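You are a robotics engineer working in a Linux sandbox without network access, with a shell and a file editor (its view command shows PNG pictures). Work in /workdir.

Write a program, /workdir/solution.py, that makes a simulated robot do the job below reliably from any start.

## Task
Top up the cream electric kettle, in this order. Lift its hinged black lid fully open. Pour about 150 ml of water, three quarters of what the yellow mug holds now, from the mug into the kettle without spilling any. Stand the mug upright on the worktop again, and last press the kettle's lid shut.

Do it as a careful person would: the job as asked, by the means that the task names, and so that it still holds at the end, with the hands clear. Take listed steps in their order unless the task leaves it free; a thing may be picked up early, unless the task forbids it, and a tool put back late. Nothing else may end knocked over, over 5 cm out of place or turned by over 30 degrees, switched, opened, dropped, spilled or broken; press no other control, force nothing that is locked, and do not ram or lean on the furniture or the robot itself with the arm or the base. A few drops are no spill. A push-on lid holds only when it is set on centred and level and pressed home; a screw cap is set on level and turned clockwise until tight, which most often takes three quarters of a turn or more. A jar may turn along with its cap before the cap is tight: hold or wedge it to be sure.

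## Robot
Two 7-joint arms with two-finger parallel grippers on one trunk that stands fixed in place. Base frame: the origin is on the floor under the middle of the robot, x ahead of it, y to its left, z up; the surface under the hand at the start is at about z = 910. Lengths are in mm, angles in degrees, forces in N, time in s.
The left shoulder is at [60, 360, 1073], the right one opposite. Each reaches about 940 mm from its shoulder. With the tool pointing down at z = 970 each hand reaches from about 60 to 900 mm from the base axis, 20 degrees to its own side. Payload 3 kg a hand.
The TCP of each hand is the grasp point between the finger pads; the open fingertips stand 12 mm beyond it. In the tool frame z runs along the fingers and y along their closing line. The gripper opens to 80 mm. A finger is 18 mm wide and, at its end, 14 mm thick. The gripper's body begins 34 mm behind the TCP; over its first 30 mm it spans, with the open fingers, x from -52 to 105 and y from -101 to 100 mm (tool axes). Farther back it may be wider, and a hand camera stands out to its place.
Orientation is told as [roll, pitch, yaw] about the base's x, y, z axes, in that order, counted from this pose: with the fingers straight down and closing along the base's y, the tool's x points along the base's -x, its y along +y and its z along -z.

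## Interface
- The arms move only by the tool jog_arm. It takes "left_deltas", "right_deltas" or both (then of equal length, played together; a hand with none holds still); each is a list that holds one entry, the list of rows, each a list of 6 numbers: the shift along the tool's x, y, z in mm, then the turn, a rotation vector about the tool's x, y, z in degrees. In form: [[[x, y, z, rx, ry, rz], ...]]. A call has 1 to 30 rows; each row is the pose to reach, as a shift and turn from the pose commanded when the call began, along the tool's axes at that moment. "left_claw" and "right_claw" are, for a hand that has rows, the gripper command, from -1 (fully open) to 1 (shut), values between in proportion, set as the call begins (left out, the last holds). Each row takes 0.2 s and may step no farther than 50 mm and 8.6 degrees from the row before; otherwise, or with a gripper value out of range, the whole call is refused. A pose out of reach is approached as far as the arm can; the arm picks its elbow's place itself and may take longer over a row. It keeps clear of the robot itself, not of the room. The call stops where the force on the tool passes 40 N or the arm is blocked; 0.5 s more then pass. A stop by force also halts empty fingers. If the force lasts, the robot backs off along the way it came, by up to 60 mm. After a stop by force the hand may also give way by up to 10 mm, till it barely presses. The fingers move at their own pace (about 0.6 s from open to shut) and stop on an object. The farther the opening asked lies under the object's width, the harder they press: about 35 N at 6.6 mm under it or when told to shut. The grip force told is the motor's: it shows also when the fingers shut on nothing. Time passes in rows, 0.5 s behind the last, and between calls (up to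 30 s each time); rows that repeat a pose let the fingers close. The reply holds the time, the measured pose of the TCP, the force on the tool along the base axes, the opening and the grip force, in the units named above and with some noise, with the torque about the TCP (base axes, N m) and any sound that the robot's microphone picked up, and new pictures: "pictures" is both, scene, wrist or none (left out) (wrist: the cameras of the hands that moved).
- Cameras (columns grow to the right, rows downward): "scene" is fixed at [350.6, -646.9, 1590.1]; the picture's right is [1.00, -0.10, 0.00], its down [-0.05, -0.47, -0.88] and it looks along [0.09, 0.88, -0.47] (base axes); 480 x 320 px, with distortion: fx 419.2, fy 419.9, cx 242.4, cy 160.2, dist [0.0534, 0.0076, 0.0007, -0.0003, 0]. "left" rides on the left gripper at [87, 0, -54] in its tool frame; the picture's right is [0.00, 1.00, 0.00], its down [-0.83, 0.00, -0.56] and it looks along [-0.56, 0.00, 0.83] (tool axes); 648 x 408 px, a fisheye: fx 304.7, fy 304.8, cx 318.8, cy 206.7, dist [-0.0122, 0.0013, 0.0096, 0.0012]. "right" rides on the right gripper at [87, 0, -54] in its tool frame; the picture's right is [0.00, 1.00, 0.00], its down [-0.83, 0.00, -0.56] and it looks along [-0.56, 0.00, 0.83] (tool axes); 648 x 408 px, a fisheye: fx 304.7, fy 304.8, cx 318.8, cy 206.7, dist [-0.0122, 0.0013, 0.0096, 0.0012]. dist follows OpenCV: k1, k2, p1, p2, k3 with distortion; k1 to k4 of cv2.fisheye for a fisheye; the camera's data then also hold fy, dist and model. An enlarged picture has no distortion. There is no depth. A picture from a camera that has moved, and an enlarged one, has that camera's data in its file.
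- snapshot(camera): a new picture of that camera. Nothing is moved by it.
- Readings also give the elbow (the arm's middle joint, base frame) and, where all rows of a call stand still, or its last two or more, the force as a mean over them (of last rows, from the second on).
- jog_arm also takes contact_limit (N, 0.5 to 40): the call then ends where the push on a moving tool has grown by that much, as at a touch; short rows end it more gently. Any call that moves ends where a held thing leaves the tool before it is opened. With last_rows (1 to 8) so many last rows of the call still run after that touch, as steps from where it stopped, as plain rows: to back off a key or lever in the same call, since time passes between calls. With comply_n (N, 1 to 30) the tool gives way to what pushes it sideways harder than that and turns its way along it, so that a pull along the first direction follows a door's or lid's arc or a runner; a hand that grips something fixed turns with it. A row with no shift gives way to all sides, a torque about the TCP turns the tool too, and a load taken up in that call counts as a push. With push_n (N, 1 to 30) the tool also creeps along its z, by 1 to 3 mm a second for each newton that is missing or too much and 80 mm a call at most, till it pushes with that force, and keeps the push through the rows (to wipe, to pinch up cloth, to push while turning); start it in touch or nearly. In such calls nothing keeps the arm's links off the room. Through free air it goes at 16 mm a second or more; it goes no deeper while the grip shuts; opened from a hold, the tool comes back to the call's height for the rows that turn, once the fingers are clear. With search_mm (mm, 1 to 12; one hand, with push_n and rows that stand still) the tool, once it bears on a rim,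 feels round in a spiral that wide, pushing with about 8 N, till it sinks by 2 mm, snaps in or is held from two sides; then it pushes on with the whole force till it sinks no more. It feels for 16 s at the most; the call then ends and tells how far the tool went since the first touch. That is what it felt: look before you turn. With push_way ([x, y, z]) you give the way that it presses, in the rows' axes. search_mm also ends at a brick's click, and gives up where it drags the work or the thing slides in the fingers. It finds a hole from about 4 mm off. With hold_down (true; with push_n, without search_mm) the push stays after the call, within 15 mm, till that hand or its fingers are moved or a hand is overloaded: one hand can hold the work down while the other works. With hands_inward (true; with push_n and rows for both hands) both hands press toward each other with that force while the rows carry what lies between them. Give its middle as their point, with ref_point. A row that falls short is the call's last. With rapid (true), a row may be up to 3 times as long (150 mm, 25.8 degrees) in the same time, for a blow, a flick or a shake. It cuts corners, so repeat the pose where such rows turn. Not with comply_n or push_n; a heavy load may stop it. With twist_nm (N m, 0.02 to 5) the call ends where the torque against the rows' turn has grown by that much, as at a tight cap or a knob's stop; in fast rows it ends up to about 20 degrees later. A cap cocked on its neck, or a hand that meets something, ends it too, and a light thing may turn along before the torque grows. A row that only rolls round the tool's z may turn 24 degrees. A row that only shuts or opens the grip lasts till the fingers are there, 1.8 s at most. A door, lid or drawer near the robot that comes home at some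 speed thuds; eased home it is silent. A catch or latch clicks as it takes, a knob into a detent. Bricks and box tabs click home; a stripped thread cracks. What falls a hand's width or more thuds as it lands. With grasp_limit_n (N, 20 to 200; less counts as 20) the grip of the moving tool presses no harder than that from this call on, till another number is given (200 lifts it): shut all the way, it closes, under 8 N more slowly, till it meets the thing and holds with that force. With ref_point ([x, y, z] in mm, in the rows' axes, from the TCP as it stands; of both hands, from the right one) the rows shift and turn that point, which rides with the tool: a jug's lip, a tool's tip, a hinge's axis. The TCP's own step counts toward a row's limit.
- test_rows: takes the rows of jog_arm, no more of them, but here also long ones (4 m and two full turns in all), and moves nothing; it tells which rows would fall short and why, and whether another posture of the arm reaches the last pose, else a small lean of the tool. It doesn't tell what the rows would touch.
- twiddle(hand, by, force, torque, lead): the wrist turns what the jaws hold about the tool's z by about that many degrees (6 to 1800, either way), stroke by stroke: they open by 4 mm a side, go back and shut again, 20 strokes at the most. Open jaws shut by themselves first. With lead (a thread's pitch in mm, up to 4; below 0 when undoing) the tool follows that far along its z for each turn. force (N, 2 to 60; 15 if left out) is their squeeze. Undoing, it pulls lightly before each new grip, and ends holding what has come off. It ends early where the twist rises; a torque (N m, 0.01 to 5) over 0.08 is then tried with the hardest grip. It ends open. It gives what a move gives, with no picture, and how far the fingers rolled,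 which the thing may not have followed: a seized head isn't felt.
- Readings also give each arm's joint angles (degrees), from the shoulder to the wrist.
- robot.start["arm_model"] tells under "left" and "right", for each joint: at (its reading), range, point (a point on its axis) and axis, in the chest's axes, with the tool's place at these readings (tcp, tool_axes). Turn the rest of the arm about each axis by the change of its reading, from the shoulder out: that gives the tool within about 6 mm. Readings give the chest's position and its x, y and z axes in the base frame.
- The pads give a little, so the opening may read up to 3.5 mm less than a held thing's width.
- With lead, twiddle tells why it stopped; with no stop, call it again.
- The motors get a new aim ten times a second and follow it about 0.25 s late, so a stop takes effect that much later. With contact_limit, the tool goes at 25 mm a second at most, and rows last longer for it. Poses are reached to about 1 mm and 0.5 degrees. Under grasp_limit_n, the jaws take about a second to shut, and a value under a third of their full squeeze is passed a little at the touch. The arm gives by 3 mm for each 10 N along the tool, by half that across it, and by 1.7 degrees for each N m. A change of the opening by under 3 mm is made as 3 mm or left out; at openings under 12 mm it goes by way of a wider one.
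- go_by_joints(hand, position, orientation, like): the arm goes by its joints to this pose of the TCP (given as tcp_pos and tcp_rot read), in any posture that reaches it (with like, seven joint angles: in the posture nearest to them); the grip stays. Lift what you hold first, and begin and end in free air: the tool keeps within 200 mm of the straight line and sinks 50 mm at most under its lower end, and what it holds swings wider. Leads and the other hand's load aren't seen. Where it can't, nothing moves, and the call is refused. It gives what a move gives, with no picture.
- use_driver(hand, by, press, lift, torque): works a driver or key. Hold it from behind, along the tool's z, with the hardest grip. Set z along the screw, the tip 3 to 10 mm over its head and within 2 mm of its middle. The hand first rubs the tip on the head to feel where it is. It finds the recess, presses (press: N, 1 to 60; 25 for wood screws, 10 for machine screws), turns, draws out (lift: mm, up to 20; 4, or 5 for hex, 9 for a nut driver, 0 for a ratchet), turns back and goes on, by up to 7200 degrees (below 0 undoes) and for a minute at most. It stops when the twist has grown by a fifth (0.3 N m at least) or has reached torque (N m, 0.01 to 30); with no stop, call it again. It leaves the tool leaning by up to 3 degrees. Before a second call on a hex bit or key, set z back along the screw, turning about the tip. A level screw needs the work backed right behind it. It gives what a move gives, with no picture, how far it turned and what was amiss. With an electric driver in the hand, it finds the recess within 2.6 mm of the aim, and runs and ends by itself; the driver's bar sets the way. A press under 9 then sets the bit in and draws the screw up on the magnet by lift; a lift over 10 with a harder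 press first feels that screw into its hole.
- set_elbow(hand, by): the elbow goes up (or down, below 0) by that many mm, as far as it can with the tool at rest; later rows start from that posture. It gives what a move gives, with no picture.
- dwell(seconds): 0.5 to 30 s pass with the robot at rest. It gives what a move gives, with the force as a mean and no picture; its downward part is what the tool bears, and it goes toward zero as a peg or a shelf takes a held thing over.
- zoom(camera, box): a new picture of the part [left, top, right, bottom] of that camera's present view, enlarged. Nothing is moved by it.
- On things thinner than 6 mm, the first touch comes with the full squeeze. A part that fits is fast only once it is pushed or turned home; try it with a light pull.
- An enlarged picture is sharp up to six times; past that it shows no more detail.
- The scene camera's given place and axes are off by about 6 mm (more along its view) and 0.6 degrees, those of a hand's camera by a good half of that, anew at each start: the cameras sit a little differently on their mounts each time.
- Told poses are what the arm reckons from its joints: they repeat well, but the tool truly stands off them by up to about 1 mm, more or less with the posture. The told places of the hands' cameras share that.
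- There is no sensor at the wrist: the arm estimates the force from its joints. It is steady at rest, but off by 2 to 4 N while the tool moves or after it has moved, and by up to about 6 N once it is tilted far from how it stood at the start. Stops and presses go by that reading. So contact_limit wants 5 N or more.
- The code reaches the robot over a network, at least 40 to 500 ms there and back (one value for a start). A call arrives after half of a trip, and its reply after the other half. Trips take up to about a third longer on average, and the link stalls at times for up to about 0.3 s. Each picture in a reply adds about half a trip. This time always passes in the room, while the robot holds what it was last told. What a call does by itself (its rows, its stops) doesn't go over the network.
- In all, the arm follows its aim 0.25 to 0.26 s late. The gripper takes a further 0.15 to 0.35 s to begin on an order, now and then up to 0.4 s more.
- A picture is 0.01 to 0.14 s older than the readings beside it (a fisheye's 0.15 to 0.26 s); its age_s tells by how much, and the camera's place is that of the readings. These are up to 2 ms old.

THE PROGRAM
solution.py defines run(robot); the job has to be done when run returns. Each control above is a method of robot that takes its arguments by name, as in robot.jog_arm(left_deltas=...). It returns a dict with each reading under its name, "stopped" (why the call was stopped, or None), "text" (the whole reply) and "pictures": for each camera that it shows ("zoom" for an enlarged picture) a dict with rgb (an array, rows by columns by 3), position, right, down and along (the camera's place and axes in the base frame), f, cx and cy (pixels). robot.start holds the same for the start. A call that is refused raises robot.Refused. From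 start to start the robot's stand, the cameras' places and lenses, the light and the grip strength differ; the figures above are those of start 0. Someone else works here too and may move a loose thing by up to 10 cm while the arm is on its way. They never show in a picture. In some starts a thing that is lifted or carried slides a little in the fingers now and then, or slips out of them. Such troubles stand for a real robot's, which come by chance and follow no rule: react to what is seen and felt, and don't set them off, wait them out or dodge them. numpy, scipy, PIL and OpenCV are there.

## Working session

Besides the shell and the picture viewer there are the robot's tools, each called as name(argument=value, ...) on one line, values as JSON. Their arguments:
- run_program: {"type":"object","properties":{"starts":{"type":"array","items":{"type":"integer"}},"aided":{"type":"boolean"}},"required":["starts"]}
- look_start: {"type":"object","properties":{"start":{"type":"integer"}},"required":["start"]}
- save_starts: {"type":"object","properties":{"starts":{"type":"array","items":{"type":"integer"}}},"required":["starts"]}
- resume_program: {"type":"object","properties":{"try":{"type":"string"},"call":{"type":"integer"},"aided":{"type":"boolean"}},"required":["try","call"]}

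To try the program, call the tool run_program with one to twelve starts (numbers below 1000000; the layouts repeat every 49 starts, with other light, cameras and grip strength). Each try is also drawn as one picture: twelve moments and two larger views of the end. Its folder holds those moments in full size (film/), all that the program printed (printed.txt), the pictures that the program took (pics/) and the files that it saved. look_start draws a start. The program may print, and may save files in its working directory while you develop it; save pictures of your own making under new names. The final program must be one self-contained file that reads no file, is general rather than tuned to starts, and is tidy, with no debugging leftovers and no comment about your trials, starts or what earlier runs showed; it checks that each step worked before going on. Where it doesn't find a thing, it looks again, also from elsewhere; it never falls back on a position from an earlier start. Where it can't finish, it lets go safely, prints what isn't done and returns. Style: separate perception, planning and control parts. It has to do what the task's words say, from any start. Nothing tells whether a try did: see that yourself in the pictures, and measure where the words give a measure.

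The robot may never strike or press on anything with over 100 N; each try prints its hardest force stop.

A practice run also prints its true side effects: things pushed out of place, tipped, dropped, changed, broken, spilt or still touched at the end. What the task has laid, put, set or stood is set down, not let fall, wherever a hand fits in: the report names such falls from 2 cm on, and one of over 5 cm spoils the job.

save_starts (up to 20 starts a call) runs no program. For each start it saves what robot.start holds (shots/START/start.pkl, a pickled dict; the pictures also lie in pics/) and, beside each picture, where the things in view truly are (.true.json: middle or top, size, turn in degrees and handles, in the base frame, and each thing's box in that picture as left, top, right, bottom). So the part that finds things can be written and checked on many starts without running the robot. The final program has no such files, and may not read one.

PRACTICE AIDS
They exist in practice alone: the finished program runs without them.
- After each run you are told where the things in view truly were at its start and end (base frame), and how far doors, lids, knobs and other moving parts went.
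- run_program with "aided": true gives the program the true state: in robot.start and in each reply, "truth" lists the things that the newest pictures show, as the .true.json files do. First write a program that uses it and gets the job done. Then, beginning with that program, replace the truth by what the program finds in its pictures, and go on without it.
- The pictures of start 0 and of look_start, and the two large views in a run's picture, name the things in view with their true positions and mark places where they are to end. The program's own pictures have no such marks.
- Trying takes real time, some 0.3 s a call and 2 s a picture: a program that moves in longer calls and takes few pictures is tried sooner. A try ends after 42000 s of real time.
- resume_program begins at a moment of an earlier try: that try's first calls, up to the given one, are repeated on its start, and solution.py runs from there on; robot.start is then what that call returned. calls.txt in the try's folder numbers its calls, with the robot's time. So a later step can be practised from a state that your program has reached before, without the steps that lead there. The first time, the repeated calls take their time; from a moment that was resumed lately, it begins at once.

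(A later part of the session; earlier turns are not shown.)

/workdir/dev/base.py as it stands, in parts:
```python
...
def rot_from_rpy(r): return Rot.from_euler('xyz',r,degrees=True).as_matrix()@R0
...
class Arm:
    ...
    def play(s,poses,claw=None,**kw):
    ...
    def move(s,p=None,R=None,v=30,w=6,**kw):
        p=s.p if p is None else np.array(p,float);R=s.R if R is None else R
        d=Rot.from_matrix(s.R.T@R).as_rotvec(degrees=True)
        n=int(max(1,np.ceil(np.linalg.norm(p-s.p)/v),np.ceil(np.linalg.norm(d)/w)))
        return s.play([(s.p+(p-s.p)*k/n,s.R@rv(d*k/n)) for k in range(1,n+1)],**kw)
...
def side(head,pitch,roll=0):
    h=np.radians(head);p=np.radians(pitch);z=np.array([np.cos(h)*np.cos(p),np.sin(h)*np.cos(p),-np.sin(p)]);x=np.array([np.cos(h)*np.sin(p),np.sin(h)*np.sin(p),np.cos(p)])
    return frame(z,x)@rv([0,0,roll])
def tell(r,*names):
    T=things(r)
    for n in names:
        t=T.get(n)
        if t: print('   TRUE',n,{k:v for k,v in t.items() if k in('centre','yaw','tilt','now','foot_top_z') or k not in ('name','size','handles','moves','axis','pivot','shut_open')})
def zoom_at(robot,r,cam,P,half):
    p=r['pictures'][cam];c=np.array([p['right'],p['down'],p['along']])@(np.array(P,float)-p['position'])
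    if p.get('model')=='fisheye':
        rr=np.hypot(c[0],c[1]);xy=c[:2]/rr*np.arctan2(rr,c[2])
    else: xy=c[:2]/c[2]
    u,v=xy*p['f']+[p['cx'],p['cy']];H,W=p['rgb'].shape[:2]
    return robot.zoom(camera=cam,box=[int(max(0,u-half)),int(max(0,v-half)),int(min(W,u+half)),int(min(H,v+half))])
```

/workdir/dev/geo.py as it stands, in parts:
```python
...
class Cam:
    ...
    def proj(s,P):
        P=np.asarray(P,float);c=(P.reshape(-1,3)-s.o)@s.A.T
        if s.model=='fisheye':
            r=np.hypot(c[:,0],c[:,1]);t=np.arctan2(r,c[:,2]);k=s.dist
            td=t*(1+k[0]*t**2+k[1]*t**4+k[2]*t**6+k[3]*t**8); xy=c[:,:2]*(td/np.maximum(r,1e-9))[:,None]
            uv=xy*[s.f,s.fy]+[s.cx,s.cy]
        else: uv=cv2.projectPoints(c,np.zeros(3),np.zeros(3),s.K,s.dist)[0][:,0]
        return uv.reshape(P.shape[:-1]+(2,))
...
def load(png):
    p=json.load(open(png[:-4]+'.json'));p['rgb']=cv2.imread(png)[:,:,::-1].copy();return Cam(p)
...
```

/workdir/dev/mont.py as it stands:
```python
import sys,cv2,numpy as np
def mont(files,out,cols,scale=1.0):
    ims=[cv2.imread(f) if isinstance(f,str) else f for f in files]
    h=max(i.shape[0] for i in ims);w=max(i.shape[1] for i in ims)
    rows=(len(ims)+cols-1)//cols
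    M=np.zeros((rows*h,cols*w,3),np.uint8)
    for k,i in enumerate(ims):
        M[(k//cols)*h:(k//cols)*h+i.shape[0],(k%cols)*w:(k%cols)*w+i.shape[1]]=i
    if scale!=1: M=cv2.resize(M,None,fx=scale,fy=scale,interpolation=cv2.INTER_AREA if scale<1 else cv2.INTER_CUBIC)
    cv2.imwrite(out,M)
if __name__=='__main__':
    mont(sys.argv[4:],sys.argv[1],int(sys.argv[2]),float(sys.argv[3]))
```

View /workdir/dev/m1.png

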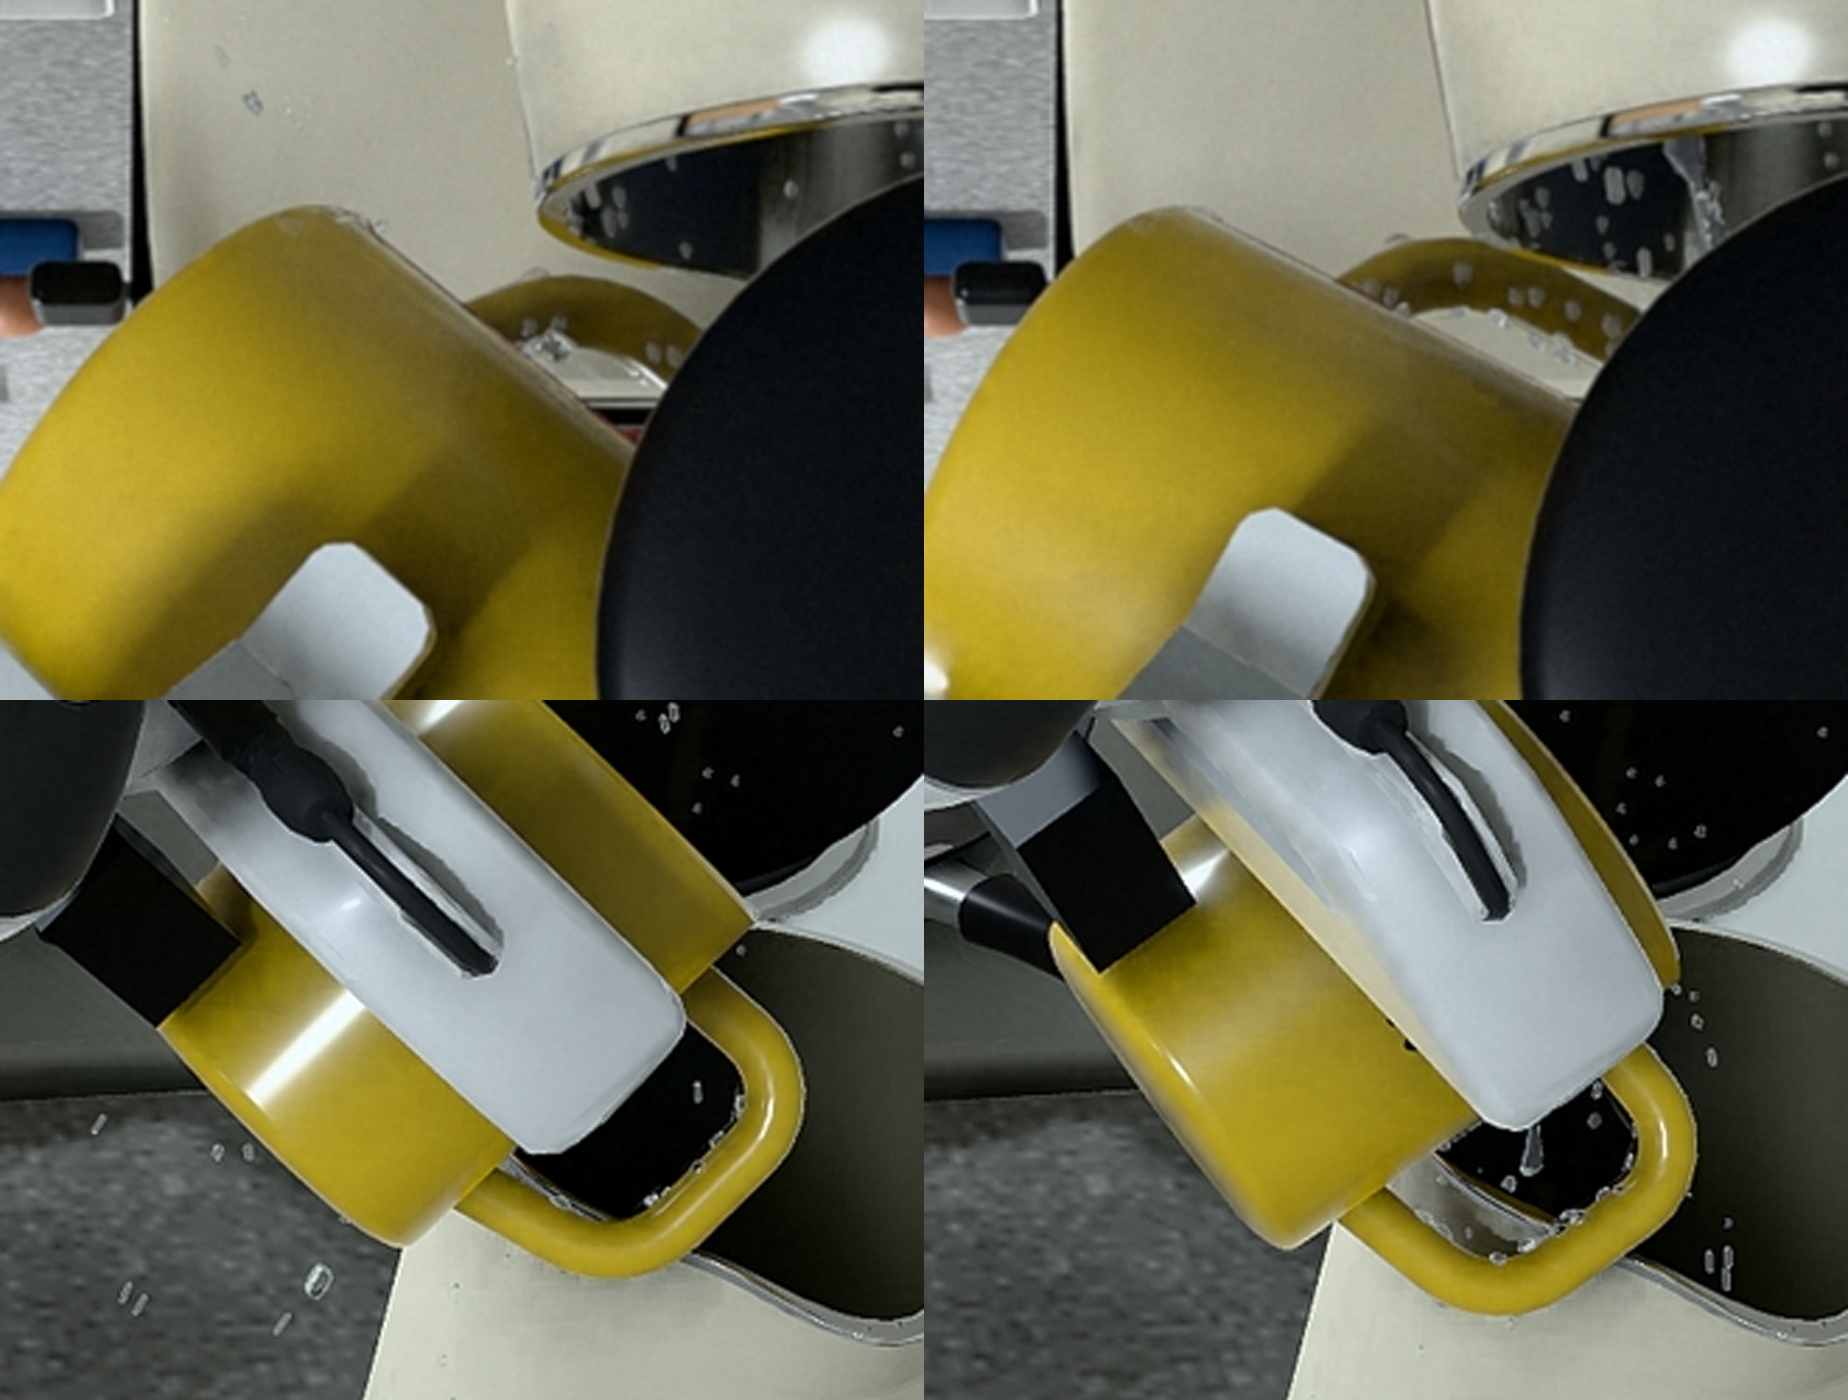

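```bash
cd /workdir; cat > dev/e5.py <<'E'
def run(robot):
    L=Arm(robot,'left');A=Arm(robot,'right')
    K=np.array([620,-37.5,1122.]);lipT=np.array([38,0,41.]);head=PAR['head'];u=side(head,0)[:,2]
    tab=np.array(PAR['tab'],float)
    def pose(th):
        R=side(head,th);return K+u*np.interp(th,tab[:,0],tab[:,1])+[0,0,np.interp(th,tab[:,0],tab[:,2])]-R@lipT,R
    L.move([470,260,1170],rot_from_rpy([0,-45,-75]),v=20,w=4)
    A.move([420,40,1205],side(0,0),v=20,w=4)
    A.move(*pose(0),v=15,w=4)
    r=A.play([pose(t) for t in np.arange(3,37,3)]+[pose(36)]*2,pictures='wrist');tell(r,'mug','kettle lid','kettle')
    for seq in PAR['seq']:
        r=A.play([pose(t) for t in seq])
        r=robot.snapshot(camera='left');zoom_at(robot,r,'left',K+[-20,0,10],70)
        r=robot.snapshot(camera='right');tell(r,'mug','kettle lid','kettle')
    r=A.play([pose(t) for t in PAR['back']],pictures='wrist');tell(r,'mug','kettle lid','kettle')
    robot.dwell(seconds=2)
    r=robot.snapshot(camera='left');zoom_at(robot,r,'left',K+[-20,0,10],70)
    r=robot.snapshot(camera='right')
E
(cat dev/base.py dev/e5.py; echo "PAR=dict(head=20,tab=[[0,-20,125],[25,-10,105],[36,0,90],[44,0,80],[52,-5,65],[60,-12,52],[68,-18,42]],seq=[[40,44,48,52,56,60,64,67,68],[68]*4],back=[66,60,52,44,36,30,24,18,12,6,0])") > solution.py
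```

```text
(no output)
```

resume_program(try="005_start0", call=45, aided=true)

```text
start 0: the program ran to its end; ended at 90 s after 17 calls; force stops 0; side effects: spilled 3 ml, and the words allow no drop; tea mug is still touched; picture: runs/007_start0/film.png
truly, at the start (base frame, mm): kettle lid middle [619.0, -35.0, 1125.0], turned to -0.0 degrees (shut 0.0, open 82.0); mug middle [399.0, 114.0, 956.0], turned -60.0 degrees; kettle middle [620.0, -7.0, 1024.0], turned 90.0 degrees; cooker side unit worktop top [588.0, -1150.0, 910.0], turned -90.0 degrees; toaster lever middle [601.0, -400.0, 1036.0], slid to -0.0 (shut 0.0, open 76.0)
truly, at the end (base frame, mm): kettle lid middle [620.0, 16.0, 1182.0], turned to 81.9 degrees (shut 0.0, open 82.0); mug middle [584.0, -63.0, 1201.0], turned -19.0 degrees; kettle middle [620.0, -6.0, 1024.0], turned 90.0 degrees; frying pan middle [502.0, 331.0, 963.0], turned -60.0 degrees; kettle base middle [620.0, -38.0, 921.0], turned 90.0 degrees; kettle switch middle [717.0, 18.0, 948.0], turned to 0.0 degrees (shut 0.0, open 14.0); teaspoon middle [370.0, -60.0, 917.0], turned 80.0 degrees; kettle base socket switch middle [891.0, 80.0, 1163.0], turned to 10.0 degrees (shut -10.0, open 10.0); kettle base plug middle [894.0, 80.0, 1100.0], turned -90.0 degrees; tea bag middle [743.0, 175.0, 918.0], turned -88.0 degrees; kettle base cord middle [826.0, 50.0, 948.0]; toaster middle [632.0, -400.0, 1005.0], turned -90.0 degrees; tea bag dish middle [780.0, 170.0, 925.0], turned -90.0 degrees; toaster socket switch middle [891.0, -300.0, 1163.0], turned to 10.0 degrees (shut -10.0, open 10.0); toaster plug middle [894.0, -300.0, 1100.0], turned -90.0 degrees; tea bag middle [795.0, 174.0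, 918.0], turned -93.0 degrees
truly, parts that move: kettle lid turns from 0 (shut) to 82 (open) degrees: -0 at the start, -0 to 82 on the way, 81.9 at the end; toaster lever slides from 0 (shut) to 76 (open) mm: -0 at the start, -0 to -0 on the way, -0 at the end; cooker oven dial turns from 0 (shut) to 260 (open) degrees: 0 at the start, 0 to 0 on the way, 0 at the end; kettle switch turns from 0 (shut) to 14 (open) degrees: 0 at the start, 0 to 0 on the way, 0 at the end; kettle base socket switch turns from -10 (shut) to 10 (open) degrees: 10 at the start, 10 to 10 on the way, 10 at the end; toaster socket switch turns from -10 (shut) to 10 (open) degrees: 10 at the start, 10 to 10 on the way, 10 at the end
t=71.3 left p=[468.9, 260.1, 1170.0] r=[-0.6, -45.2, -74.8] F=[-1.1, 0.1, 0.9] T=[-0.07, -0.04, 0.49] w=79.9 g=0.0 q=[43.8, -43.0, -37.8, 146.2, 20.4, 51.3, -75.5] stop=None
t=73.5 right p=[419.1, 40.0, 1205.3] r=[142.4, 89.6, -37.7] F=[-1.3, 2.5, -2.2] T=[-0.25, 0.34, -0.44] w=78.4 g=35.3 q=[97.5, -17.7, -29.3, 139.2, -108.7, 77.9, -56.1] stop=None
t=76.4 right p=[561.8, -58.5, 1209.0] r=[102.5, 90.0, -57.5] F=[-1.4, 1.8, -2.2] T=[-0.33, 0.38, -0.24] w=78.4 g=34.9 q=[88.6, -26.4, -52.3, 135.9, -151.0, 39.9, -44.8] stop=None
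t=79.8 right p=[567.3, -56.9, 1205.8] r=[0.0, 54.1, -160.0] F=[-2.4, 1.4, -2.4] T=[-0.32, 0.08, -0.03] w=78.4 g=35.1 q=[83.5, -21.3, -51.1, 129.5, -72.4, 22.2, -114.4] stop=None
   TRUE mug {'centre': [581.0, -65.0, 1188.0], 'yaw': -26.0, 'tilt': 36, 'foot_top_z': [1110.0, 1267.0]}
   TRUE kettle lid {'centre': [620.0, 16.0, 1182.0], 'now': 82.0}
   TRUE kettle {'centre': [620.0, -6.0, 1024.0], 'yaw': 90.0, 'tilt': 0, 'foot_top_z': [926.0, 1122.0]}
t=82.3 right p=[554.8, -61.1, 1189.4] r=[-0.2, 22.1, -160.3] F=[-0.9, -0.6, -2.0] T=[-0.08, -0.09, 0.0] w=78.1 g=35.2 q=[101.8, -21.7, -61.8, 117.1, -31.9, 55.2, -147.2] stop=None
   TRUE mug {'centre': [558.0, -73.0, 1169.0], 'yaw': -46.0, 'tilt': 68, 'foot_top_z': [1087.0, 1251.0]}
   TRUE kettle lid {'centre': [620.0, 16.0, 1182.0], 'now': 81.9}
   TRUE kettle {'centre': [620.0, -6.0, 1024.0], 'yaw': 90.0, 'tilt': 0, 'foot_top_z': [926.0, 1122.0]}
t=84.1 right p=[554.8, -61.2, 1189.5] r=[-0.2, 22.1, -160.3] F=[-1.1, -0.6, -1.8] T=[-0.08, -0.11, 0.0] w=78.1 g=35.0 q=[101.8, -21.8, -61.8, 117.1, -31.9, 55.2, -147.2] stop=None
   TRUE mug {'centre': [558.0, -73.0, 1169.0], 'yaw': -46.0, 'tilt': 68, 'foot_top_z': [1087.0, 1251.0]}
   TRUE kettle lid {'centre': [620.0, 16.0, 1182.0], 'now': 81.9}
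   TRUE kettle {'centre': [620.0, -6.0, 1024.0], 'yaw': 90.0, 'tilt': 0, 'foot_top_z': [926.0, 1122.0]}
t=87.3 right p=[562.5, -58.6, 1209.7] r=[-129.8, 90.0, 70.3] F=[-1.0, -1.1, -0.9] T=[-0.27, 0.3, 0.11] w=78.1 g=34.5 q=[82.1, -22.9, -46.8, 135.1, -151.8, 37.6, -40.3] stop=None
   TRUE mug {'centre': [584.0, -64.0, 1201.0], 'yaw': -19.0, 'tilt': 0, 'foot_top_z': [1155.0, 1248.0]}
   TRUE kettle lid {'centre': [620.0, 16.0, 1182.0], 'now': 81.9}
   TRUE kettle {'centre': [620.0, -6.0, 1024.0], 'yaw': 90.0, 'tilt': 0, 'foot_top_z': [926.0, 1122.0]}
```

```bash
cd /workdir; ls runs/007_start0/pics/*.png | tr '\n' ' '; python3 dev/mont.py dev/m1.png 3 1 $(ls runs/007_start0/pics/*zoom.png) $(ls runs/007_start0/pics/*right.png | tail -5) $(ls runs/007_start0/pics/*left.png | tail -1)
```

```text
runs/007_start0/pics/060_right.png runs/007_start0/pics/060_scene.png runs/007_start0/pics/065_right.png runs/007_start0/pics/068_left.png runs/007_start0/pics/069_zoom.png runs/007_start0/pics/070_right.png runs/007_start0/pics/072_left.png runs/007_start0/pics/073_zoom.png runs/007_start0/pics/074_right.png runs/007_start0/pics/075_right.png runs/007_start0/pics/078_left.png runs/007_start0/pics/079_zoom.png runs/007_start0/pics/080_right.png 
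```

View /workdir/dev/m1.png

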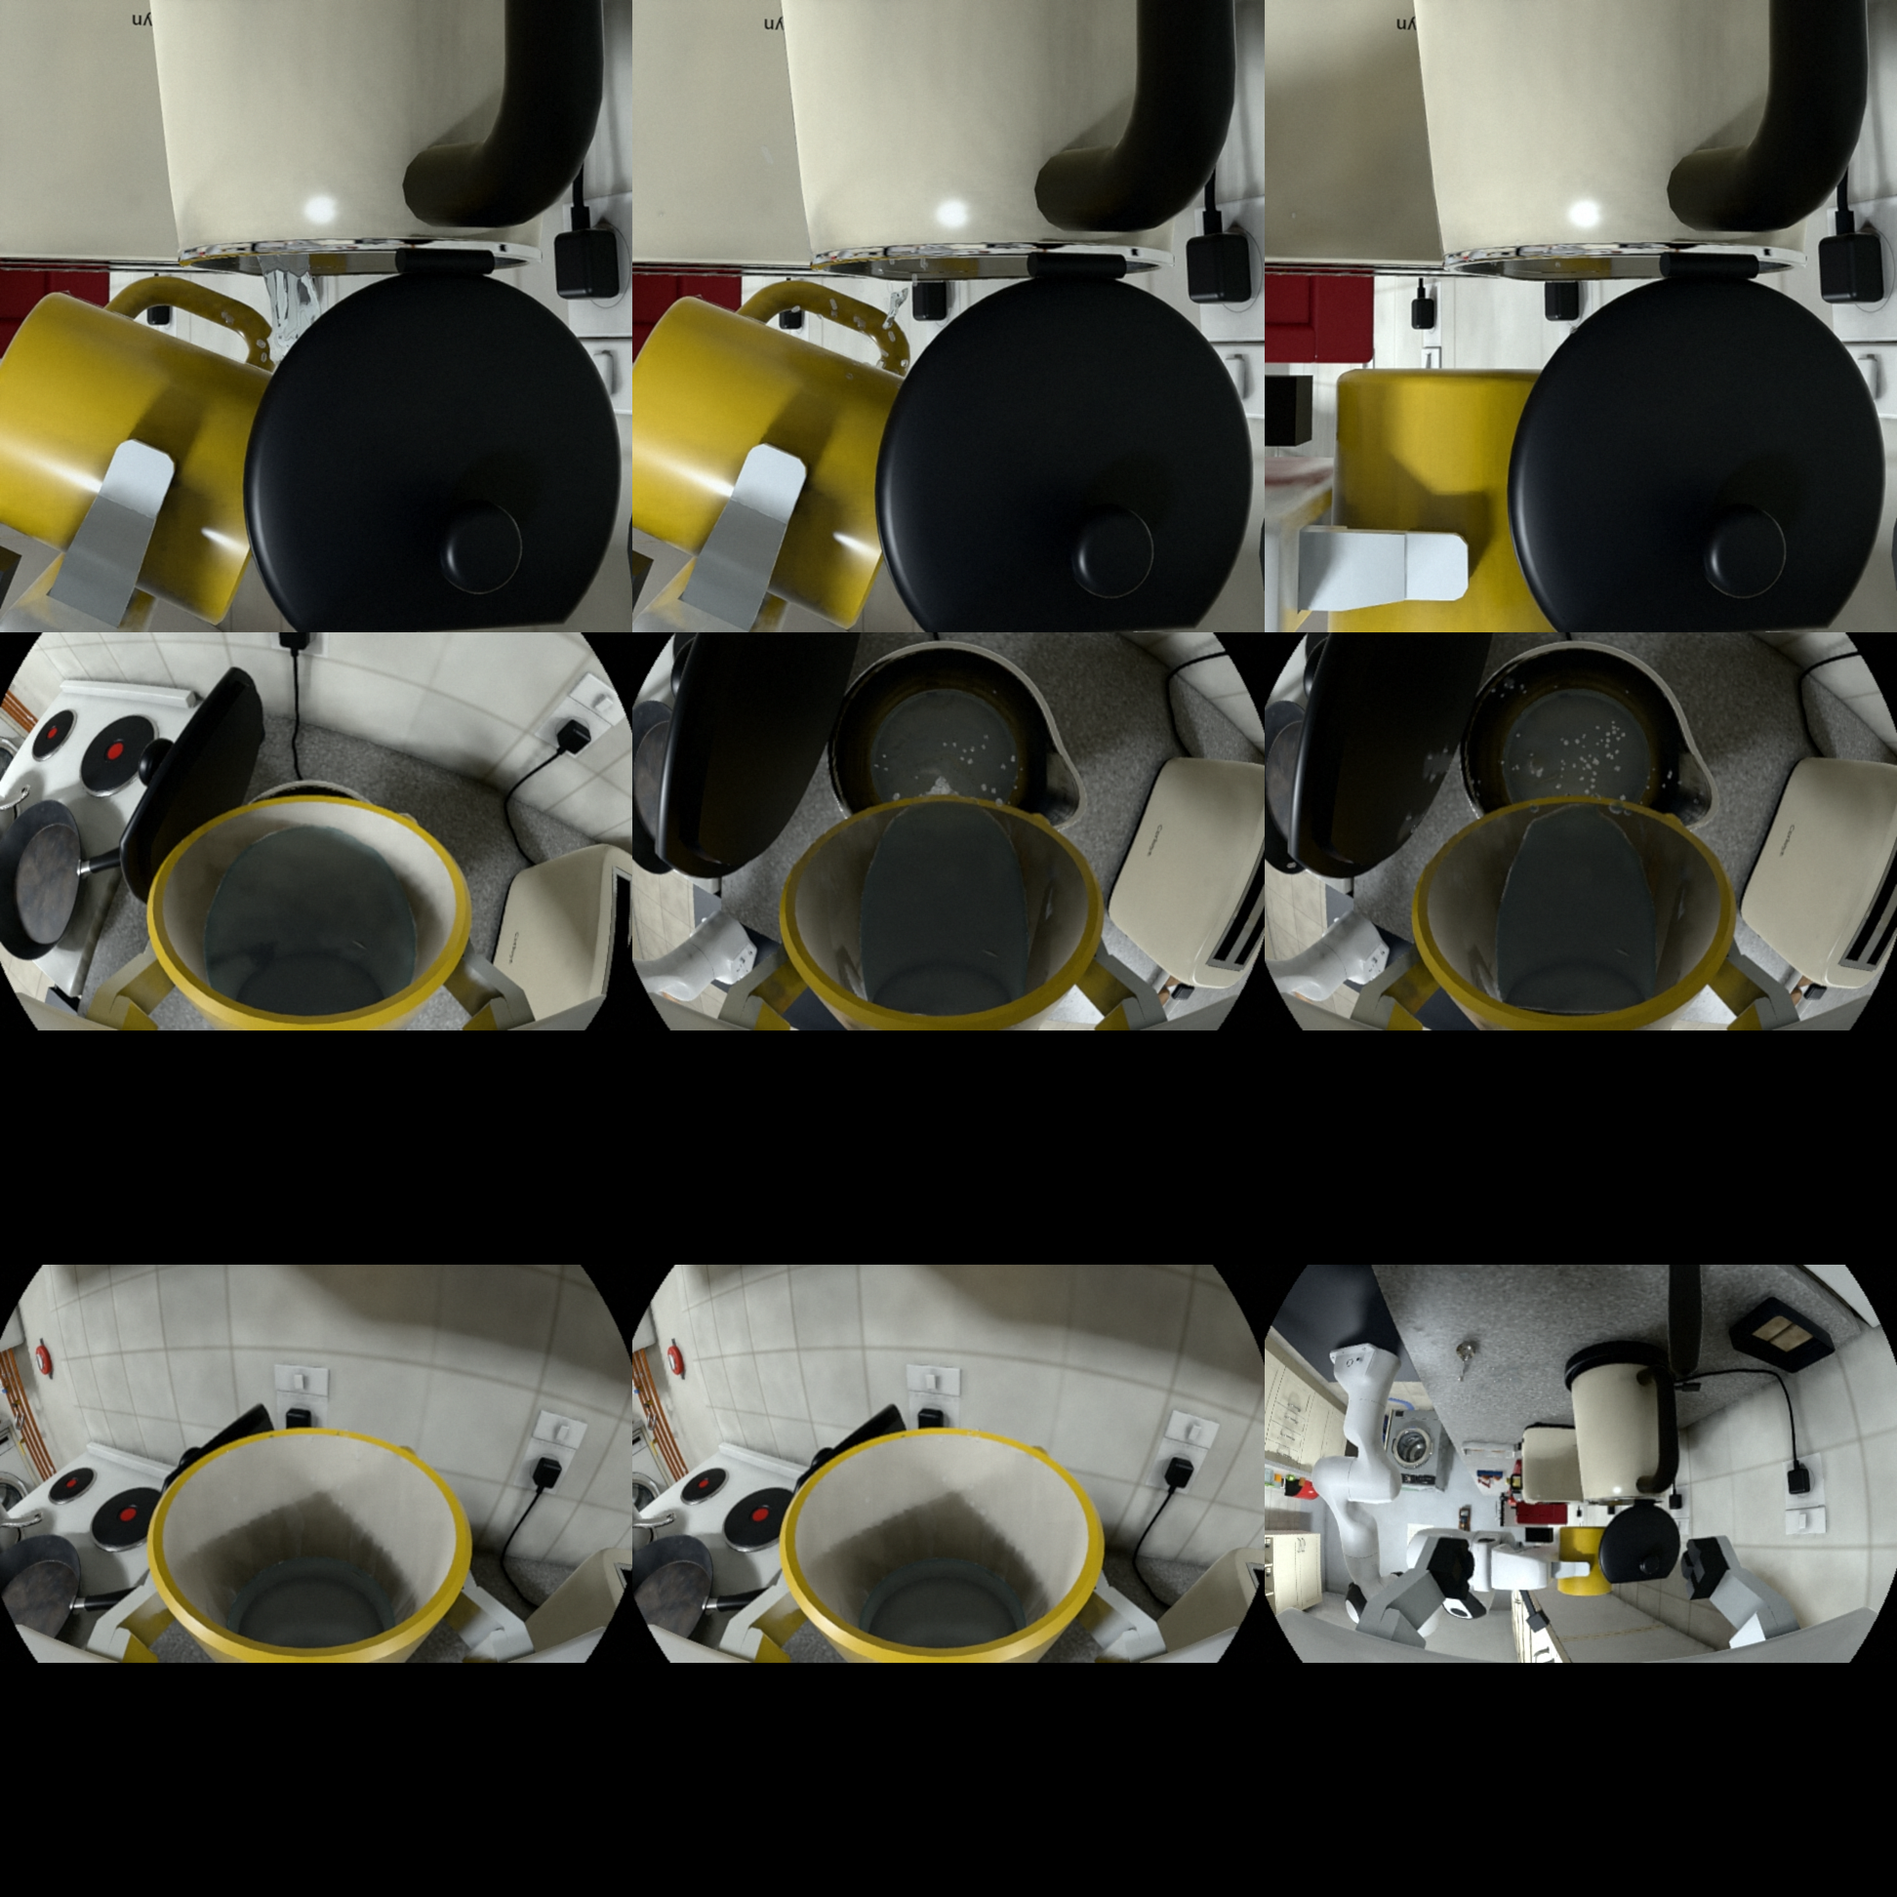

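```bash
cd /workdir; for r in 004_start0 005_start0 006_start0 007_start0; do echo $r; ls -l --time-style=full-iso runs/$r/solution.py runs/$r/film.png runs/$r/pics/*.png | awk '{print $7,$9}' | sed 's#runs/[^/]*/##; s#\.[0-9]* # #' | sort | tr '\n' ';' ; echo; done; tail -18 runs/007_start0/calls.txt; ls runs/007_start0/film; top -bn1 | head -12
```

```text
004_start0
00:00:00 film.png;00:00:00 pics/000_left.png;00:00:00 pics/000_right.png;00:00:00 pics/000_scene.png;00:00:00 pics/009_right.png;00:00:00 pics/009_scene.png;00:00:00 pics/010_right.png;00:00:00 pics/010_scene.png;00:00:00 pics/011_right.png;00:00:00 pics/011_scene.png;00:00:00 pics/012_left.png;00:00:00 pics/013_scene.png;00:00:00 pics/014_scene.png;00:00:00 pics/015_scene.png;00:00:00 pics/016_scene.png;00:00:00 pics/017_scene.png;00:00:00 pics/018_scene.png;00:00:00 pics/019_scene.png;00:00:00 pics/020_right.png;00:00:00 pics/020_scene.png;00:00:00 pics/021_scene.png;00:00:00 pics/022_scene.png;00:00:00 pics/023_scene.png;00:00:00 pics/024_scene.png;00:00:00 pics/025_right.png;00:00:00 pics/025_scene.png;00:00:00 pics/026_left.png;00:00:00 pics/027_zoom.png;00:00:00 pics/028_scene.png;00:00:00 pics/029_right.png;00:00:00 pics/029_scene.png;00:00:00 pics/030_zoom.png;00:00:00 pics/031_left.png;00:00:00 pics/032_zoom.png;09:12:49 solution.py;
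005_start0
00:00:00 film.png;00:00:00 pics/035_right.png;00:00:00 pics/035_scene.png;00:00:00 pics/037_right.png;00:00:00 pics/037_scene.png;00:00:00 pics/038_zoom.png;00:00:00 pics/039_right.png;00:00:00 pics/039_scene.png;00:00:00 pics/040_right.png;00:00:00 pics/040_scene.png;00:00:00 pics/041_zoom.png;00:00:00 pics/042_right.png;00:00:00 pics/043_right.png;00:00:00 pics/044_right.png;00:00:00 pics/045_right.png;00:00:00 pics/047_right.png;00:00:00 pics/048_right.png;00:00:00 pics/049_right.png;00:00:00 pics/050_right.png;00:00:00 pics/051_right.png;00:00:00 pics/052_right.png;00:00:00 pics/052_scene.png;00:00:00 pics/053_right.png;00:00:00 pics/053_scene.png;00:00:00 pics/054_right.png;00:00:00 pics/054_scene.png;00:00:00 pics/057_right.png;09:16:52 solution.py;
006_start0
00:00:00 film.png;00:00:00 pics/059_right.png;00:00:00 pics/059_scene.png;00:00:00 pics/061_right.png;00:00:00 pics/061_scene.png;00:00:00 pics/062_right.png;00:00:00 pics/062_scene.png;00:00:00 pics/063_right.png;00:00:00 pics/063_scene.png;00:00:00 pics/064_right.png;00:00:00 pics/064_scene.png;00:00:00 pics/065_right.png;00:00:00 pics/065_scene.png;00:00:00 pics/066_right.png;00:00:00 pics/066_scene.png;00:00:00 pics/067_left.png;00:00:00 pics/068_zoom.png;00:00:00 pics/069_scene.png;00:00:00 pics/070_zoom.png;00:00:00 pics/071_right.png;00:00:00 pics/071_scene.png;00:00:00 pics/072_right.png;00:00:00 pics/072_scene.png;00:00:00 pics/073_right.png;00:00:00 pics/073_scene.png;00:00:00 pics/074_left.png;00:00:00 pics/075_zoom.png;00:00:00 pics/076_scene.png;00:00:00 pics/077_zoom.png;00:00:00 pics/078_right.png;00:00:00 pics/078_scene.png;00:00:00 pics/079_right.png;00:00:00 pics/079_scene.png;00:00:00 pics/080_left.png;00:00:00 pics/081_zoom.png;00:00:00 pics/082_scene.png;00:00:00 pics/083_zoom.png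;00:00:00 pics/085_right.png;00:00:00 pics/086_right.png;00:00:00 pics/086_scene.png;00:00:00 pics/087_right.png;00:00:00 pics/087_scene.png;09:22:08 solution.py;
007_start0
00:00:00 film.png;00:00:00 pics/060_right.png;00:00:00 pics/060_scene.png;00:00:00 pics/065_right.png;00:00:00 pics/068_left.png;00:00:00 pics/069_zoom.png;00:00:00 pics/070_right.png;00:00:00 pics/072_left.png;00:00:00 pics/073_zoom.png;00:00:00 pics/074_right.png;00:00:00 pics/075_right.png;00:00:00 pics/078_left.png;00:00:00 pics/079_zoom.png;00:00:00 pics/080_right.png;10:16:46 solution.py;
45 69.4 s jog_arm
46 71.3 s jog_arm
47 73.5 s jog_arm
48 76.4 s jog_arm
49 79.8 s jog_arm
50 82.3 s jog_arm
51 82.3 s snapshot
52 82.5 s zoom
53 82.6 s snapshot
54 84.1 s jog_arm
55 84.2 s snapshot
56 84.3 s zoom
57 84.4 s snapshot
58 87.3 s jog_arm
59 89.9 s dwell
60 90.0 s snapshot
61 90.1 s zoom
62 90.3 s snapshot
00_67s.png
01_67s.png
02_69s.png
03_69s.png
04_76s.png
05_76s.png
06_82s.png
07_82s.png
08_87s.png
09_87s.png
10_90s.png
11_90s.png
top - 10:35:01 up  1:38,  0 users,  load average: 0.00, 0.00, 0.00
Tasks: 81 total, 1 running, 80 sleep, 0 d-sleep, 0 stopped, 0 zombie
%Cpu(s):  0.0 us,  2.4 sy,  0.0 ni, 95.2 id,  0.0 wa,  0.0 hi,  0.0 si,  2.4 st 
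MiB Mem :   3984.7 total,   3704.2 free,    277.9 used,    217.4 buff/cache     
MiB Swap:      0.0 total,      0.0 free,      0.0 used.   3706.9 avail Mem 

  PID USER      PR  NI    VIRT    RES    SHR S  %CPU  %MEM     TIME+ COMMAND
  444 root      20   0    5540   1084    972 S   4.9   0.0   0:00.10 memfd:sea+
    1 root      10 -10   64640  12744  10072 S   0.0   0.3   0:15.34 process_a+
    2 root      20   0       0      0      0 S   0.0   0.0   0:00.00 kthreadd
    3 root      20   0       0      0      0 S   0.0   0.0   0:00.00 pool_work+
    4 root       0 -20       0      0      0 I   0.0   0.0   0:00.00 kworker/R+
```

View /workdir/runs/007_start0/film.png

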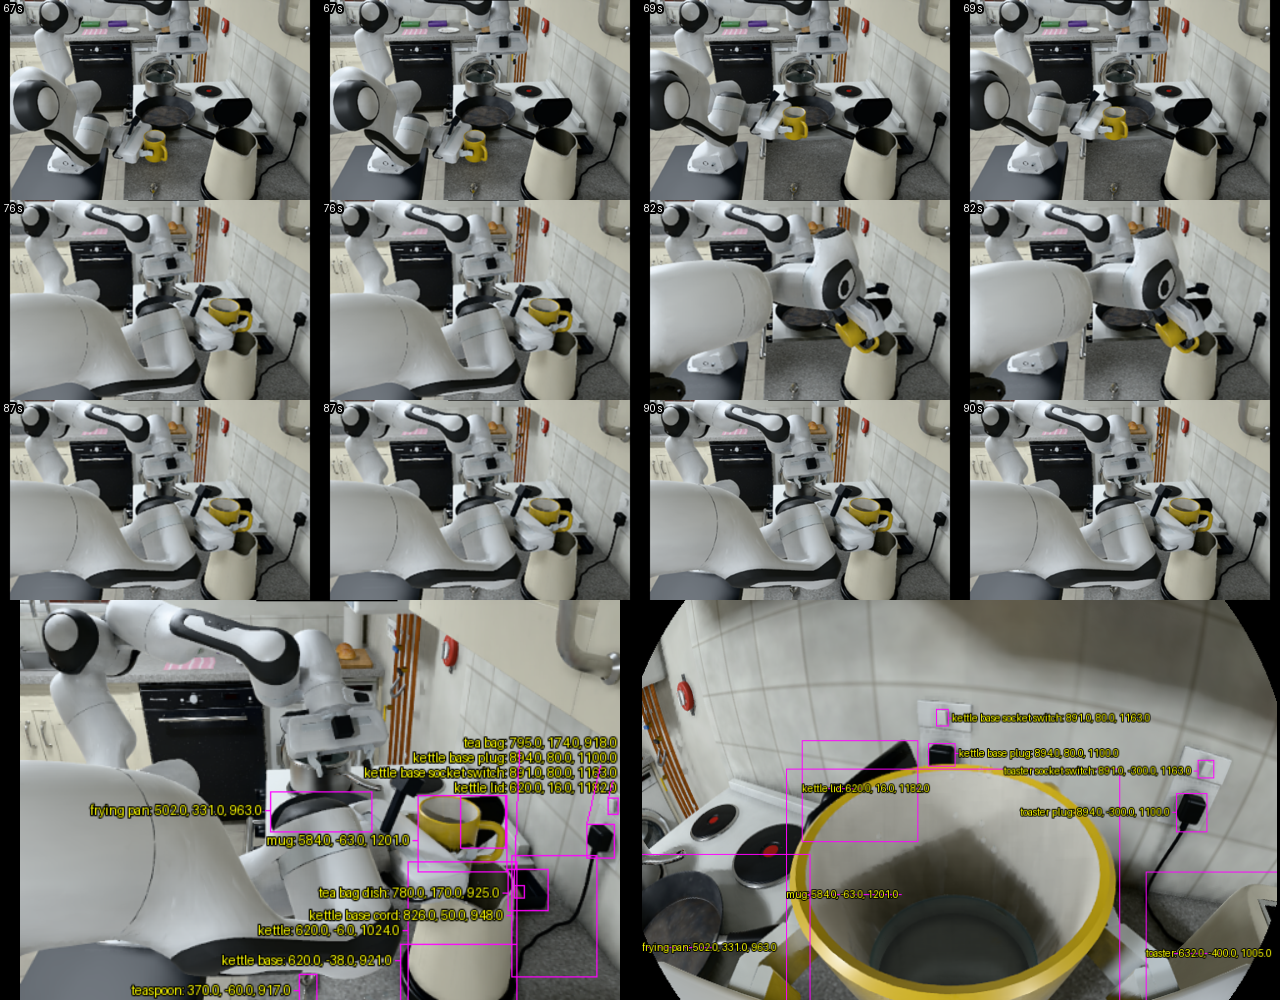

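```bash
cd /workdir/dev; python3 - <<'E'
from geo import *
from mont import mont
P='../runs/'
a=np.linspace(0,2*np.pi,200)
def draw(cam,curves):
    im=cam.rgb[:,:,::-1].copy()
    im=np.clip(255*(im/255.)**0.6,0,255).astype(np.uint8)
    for P_,col in curves:
        cv2.polylines(im,[np.round(cam.proj(P_)*16).astype(np.int32)],False,col,1,cv2.LINE_AA,4)
    return im
# kettle rim outline from above (pour view) back-projected to z=1122
out=[]
for f in ['007_start0/pics/074_right.png','006_start0/pics/085_right.png','004_start0/pics/009_right.png']:
    c=load(P+f)
    X,Y=np.meshgrid(np.arange(-100,100,.3125),np.arange(-100,100,.3125))
    W=np.stack([620-Y,-38-X,np.full_like(X,1122)],-1);uv=c.proj(W).astype(np.float32)
    im=cv2.remap(c.rgb[:,:,::-1].copy(),uv[...,0],uv[...,1],cv2.INTER_CUBIC);im=np.clip(255*(im/255.)**0.5,0,255).astype(np.uint8)
    for r in (58,62,78): cv2.circle(im,(320,320),int(r/.3125),(0,0,255),1)
    out.append(im)
for f in ['007_start0/pics/079_zoom.png','004_start0/pics/032_zoom.png','004_start0/pics/027_zoom.png']:
    c=load(P+f)
    from scipy.spatial.transform import Rotation as Rot
    H=np.array([620,24,1125.]);R=Rot.from_rotvec([-82,0,0],degrees=True).as_matrix()
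    lid=np.c_[620+60*np.cos(a),np.maximum(-38+60*np.sin(a),-38-46),np.full_like(a,1124)]
    out.append(draw(c,[((lid-H)@R.T+H,(0,0,255)),(np.c_[620+62*np.cos(a),-38+62*np.sin(a),np.full_like(a,1122)],(0,255,0))]))
mont(out,'m1.png',3)
E
```

```text
(no output)
```

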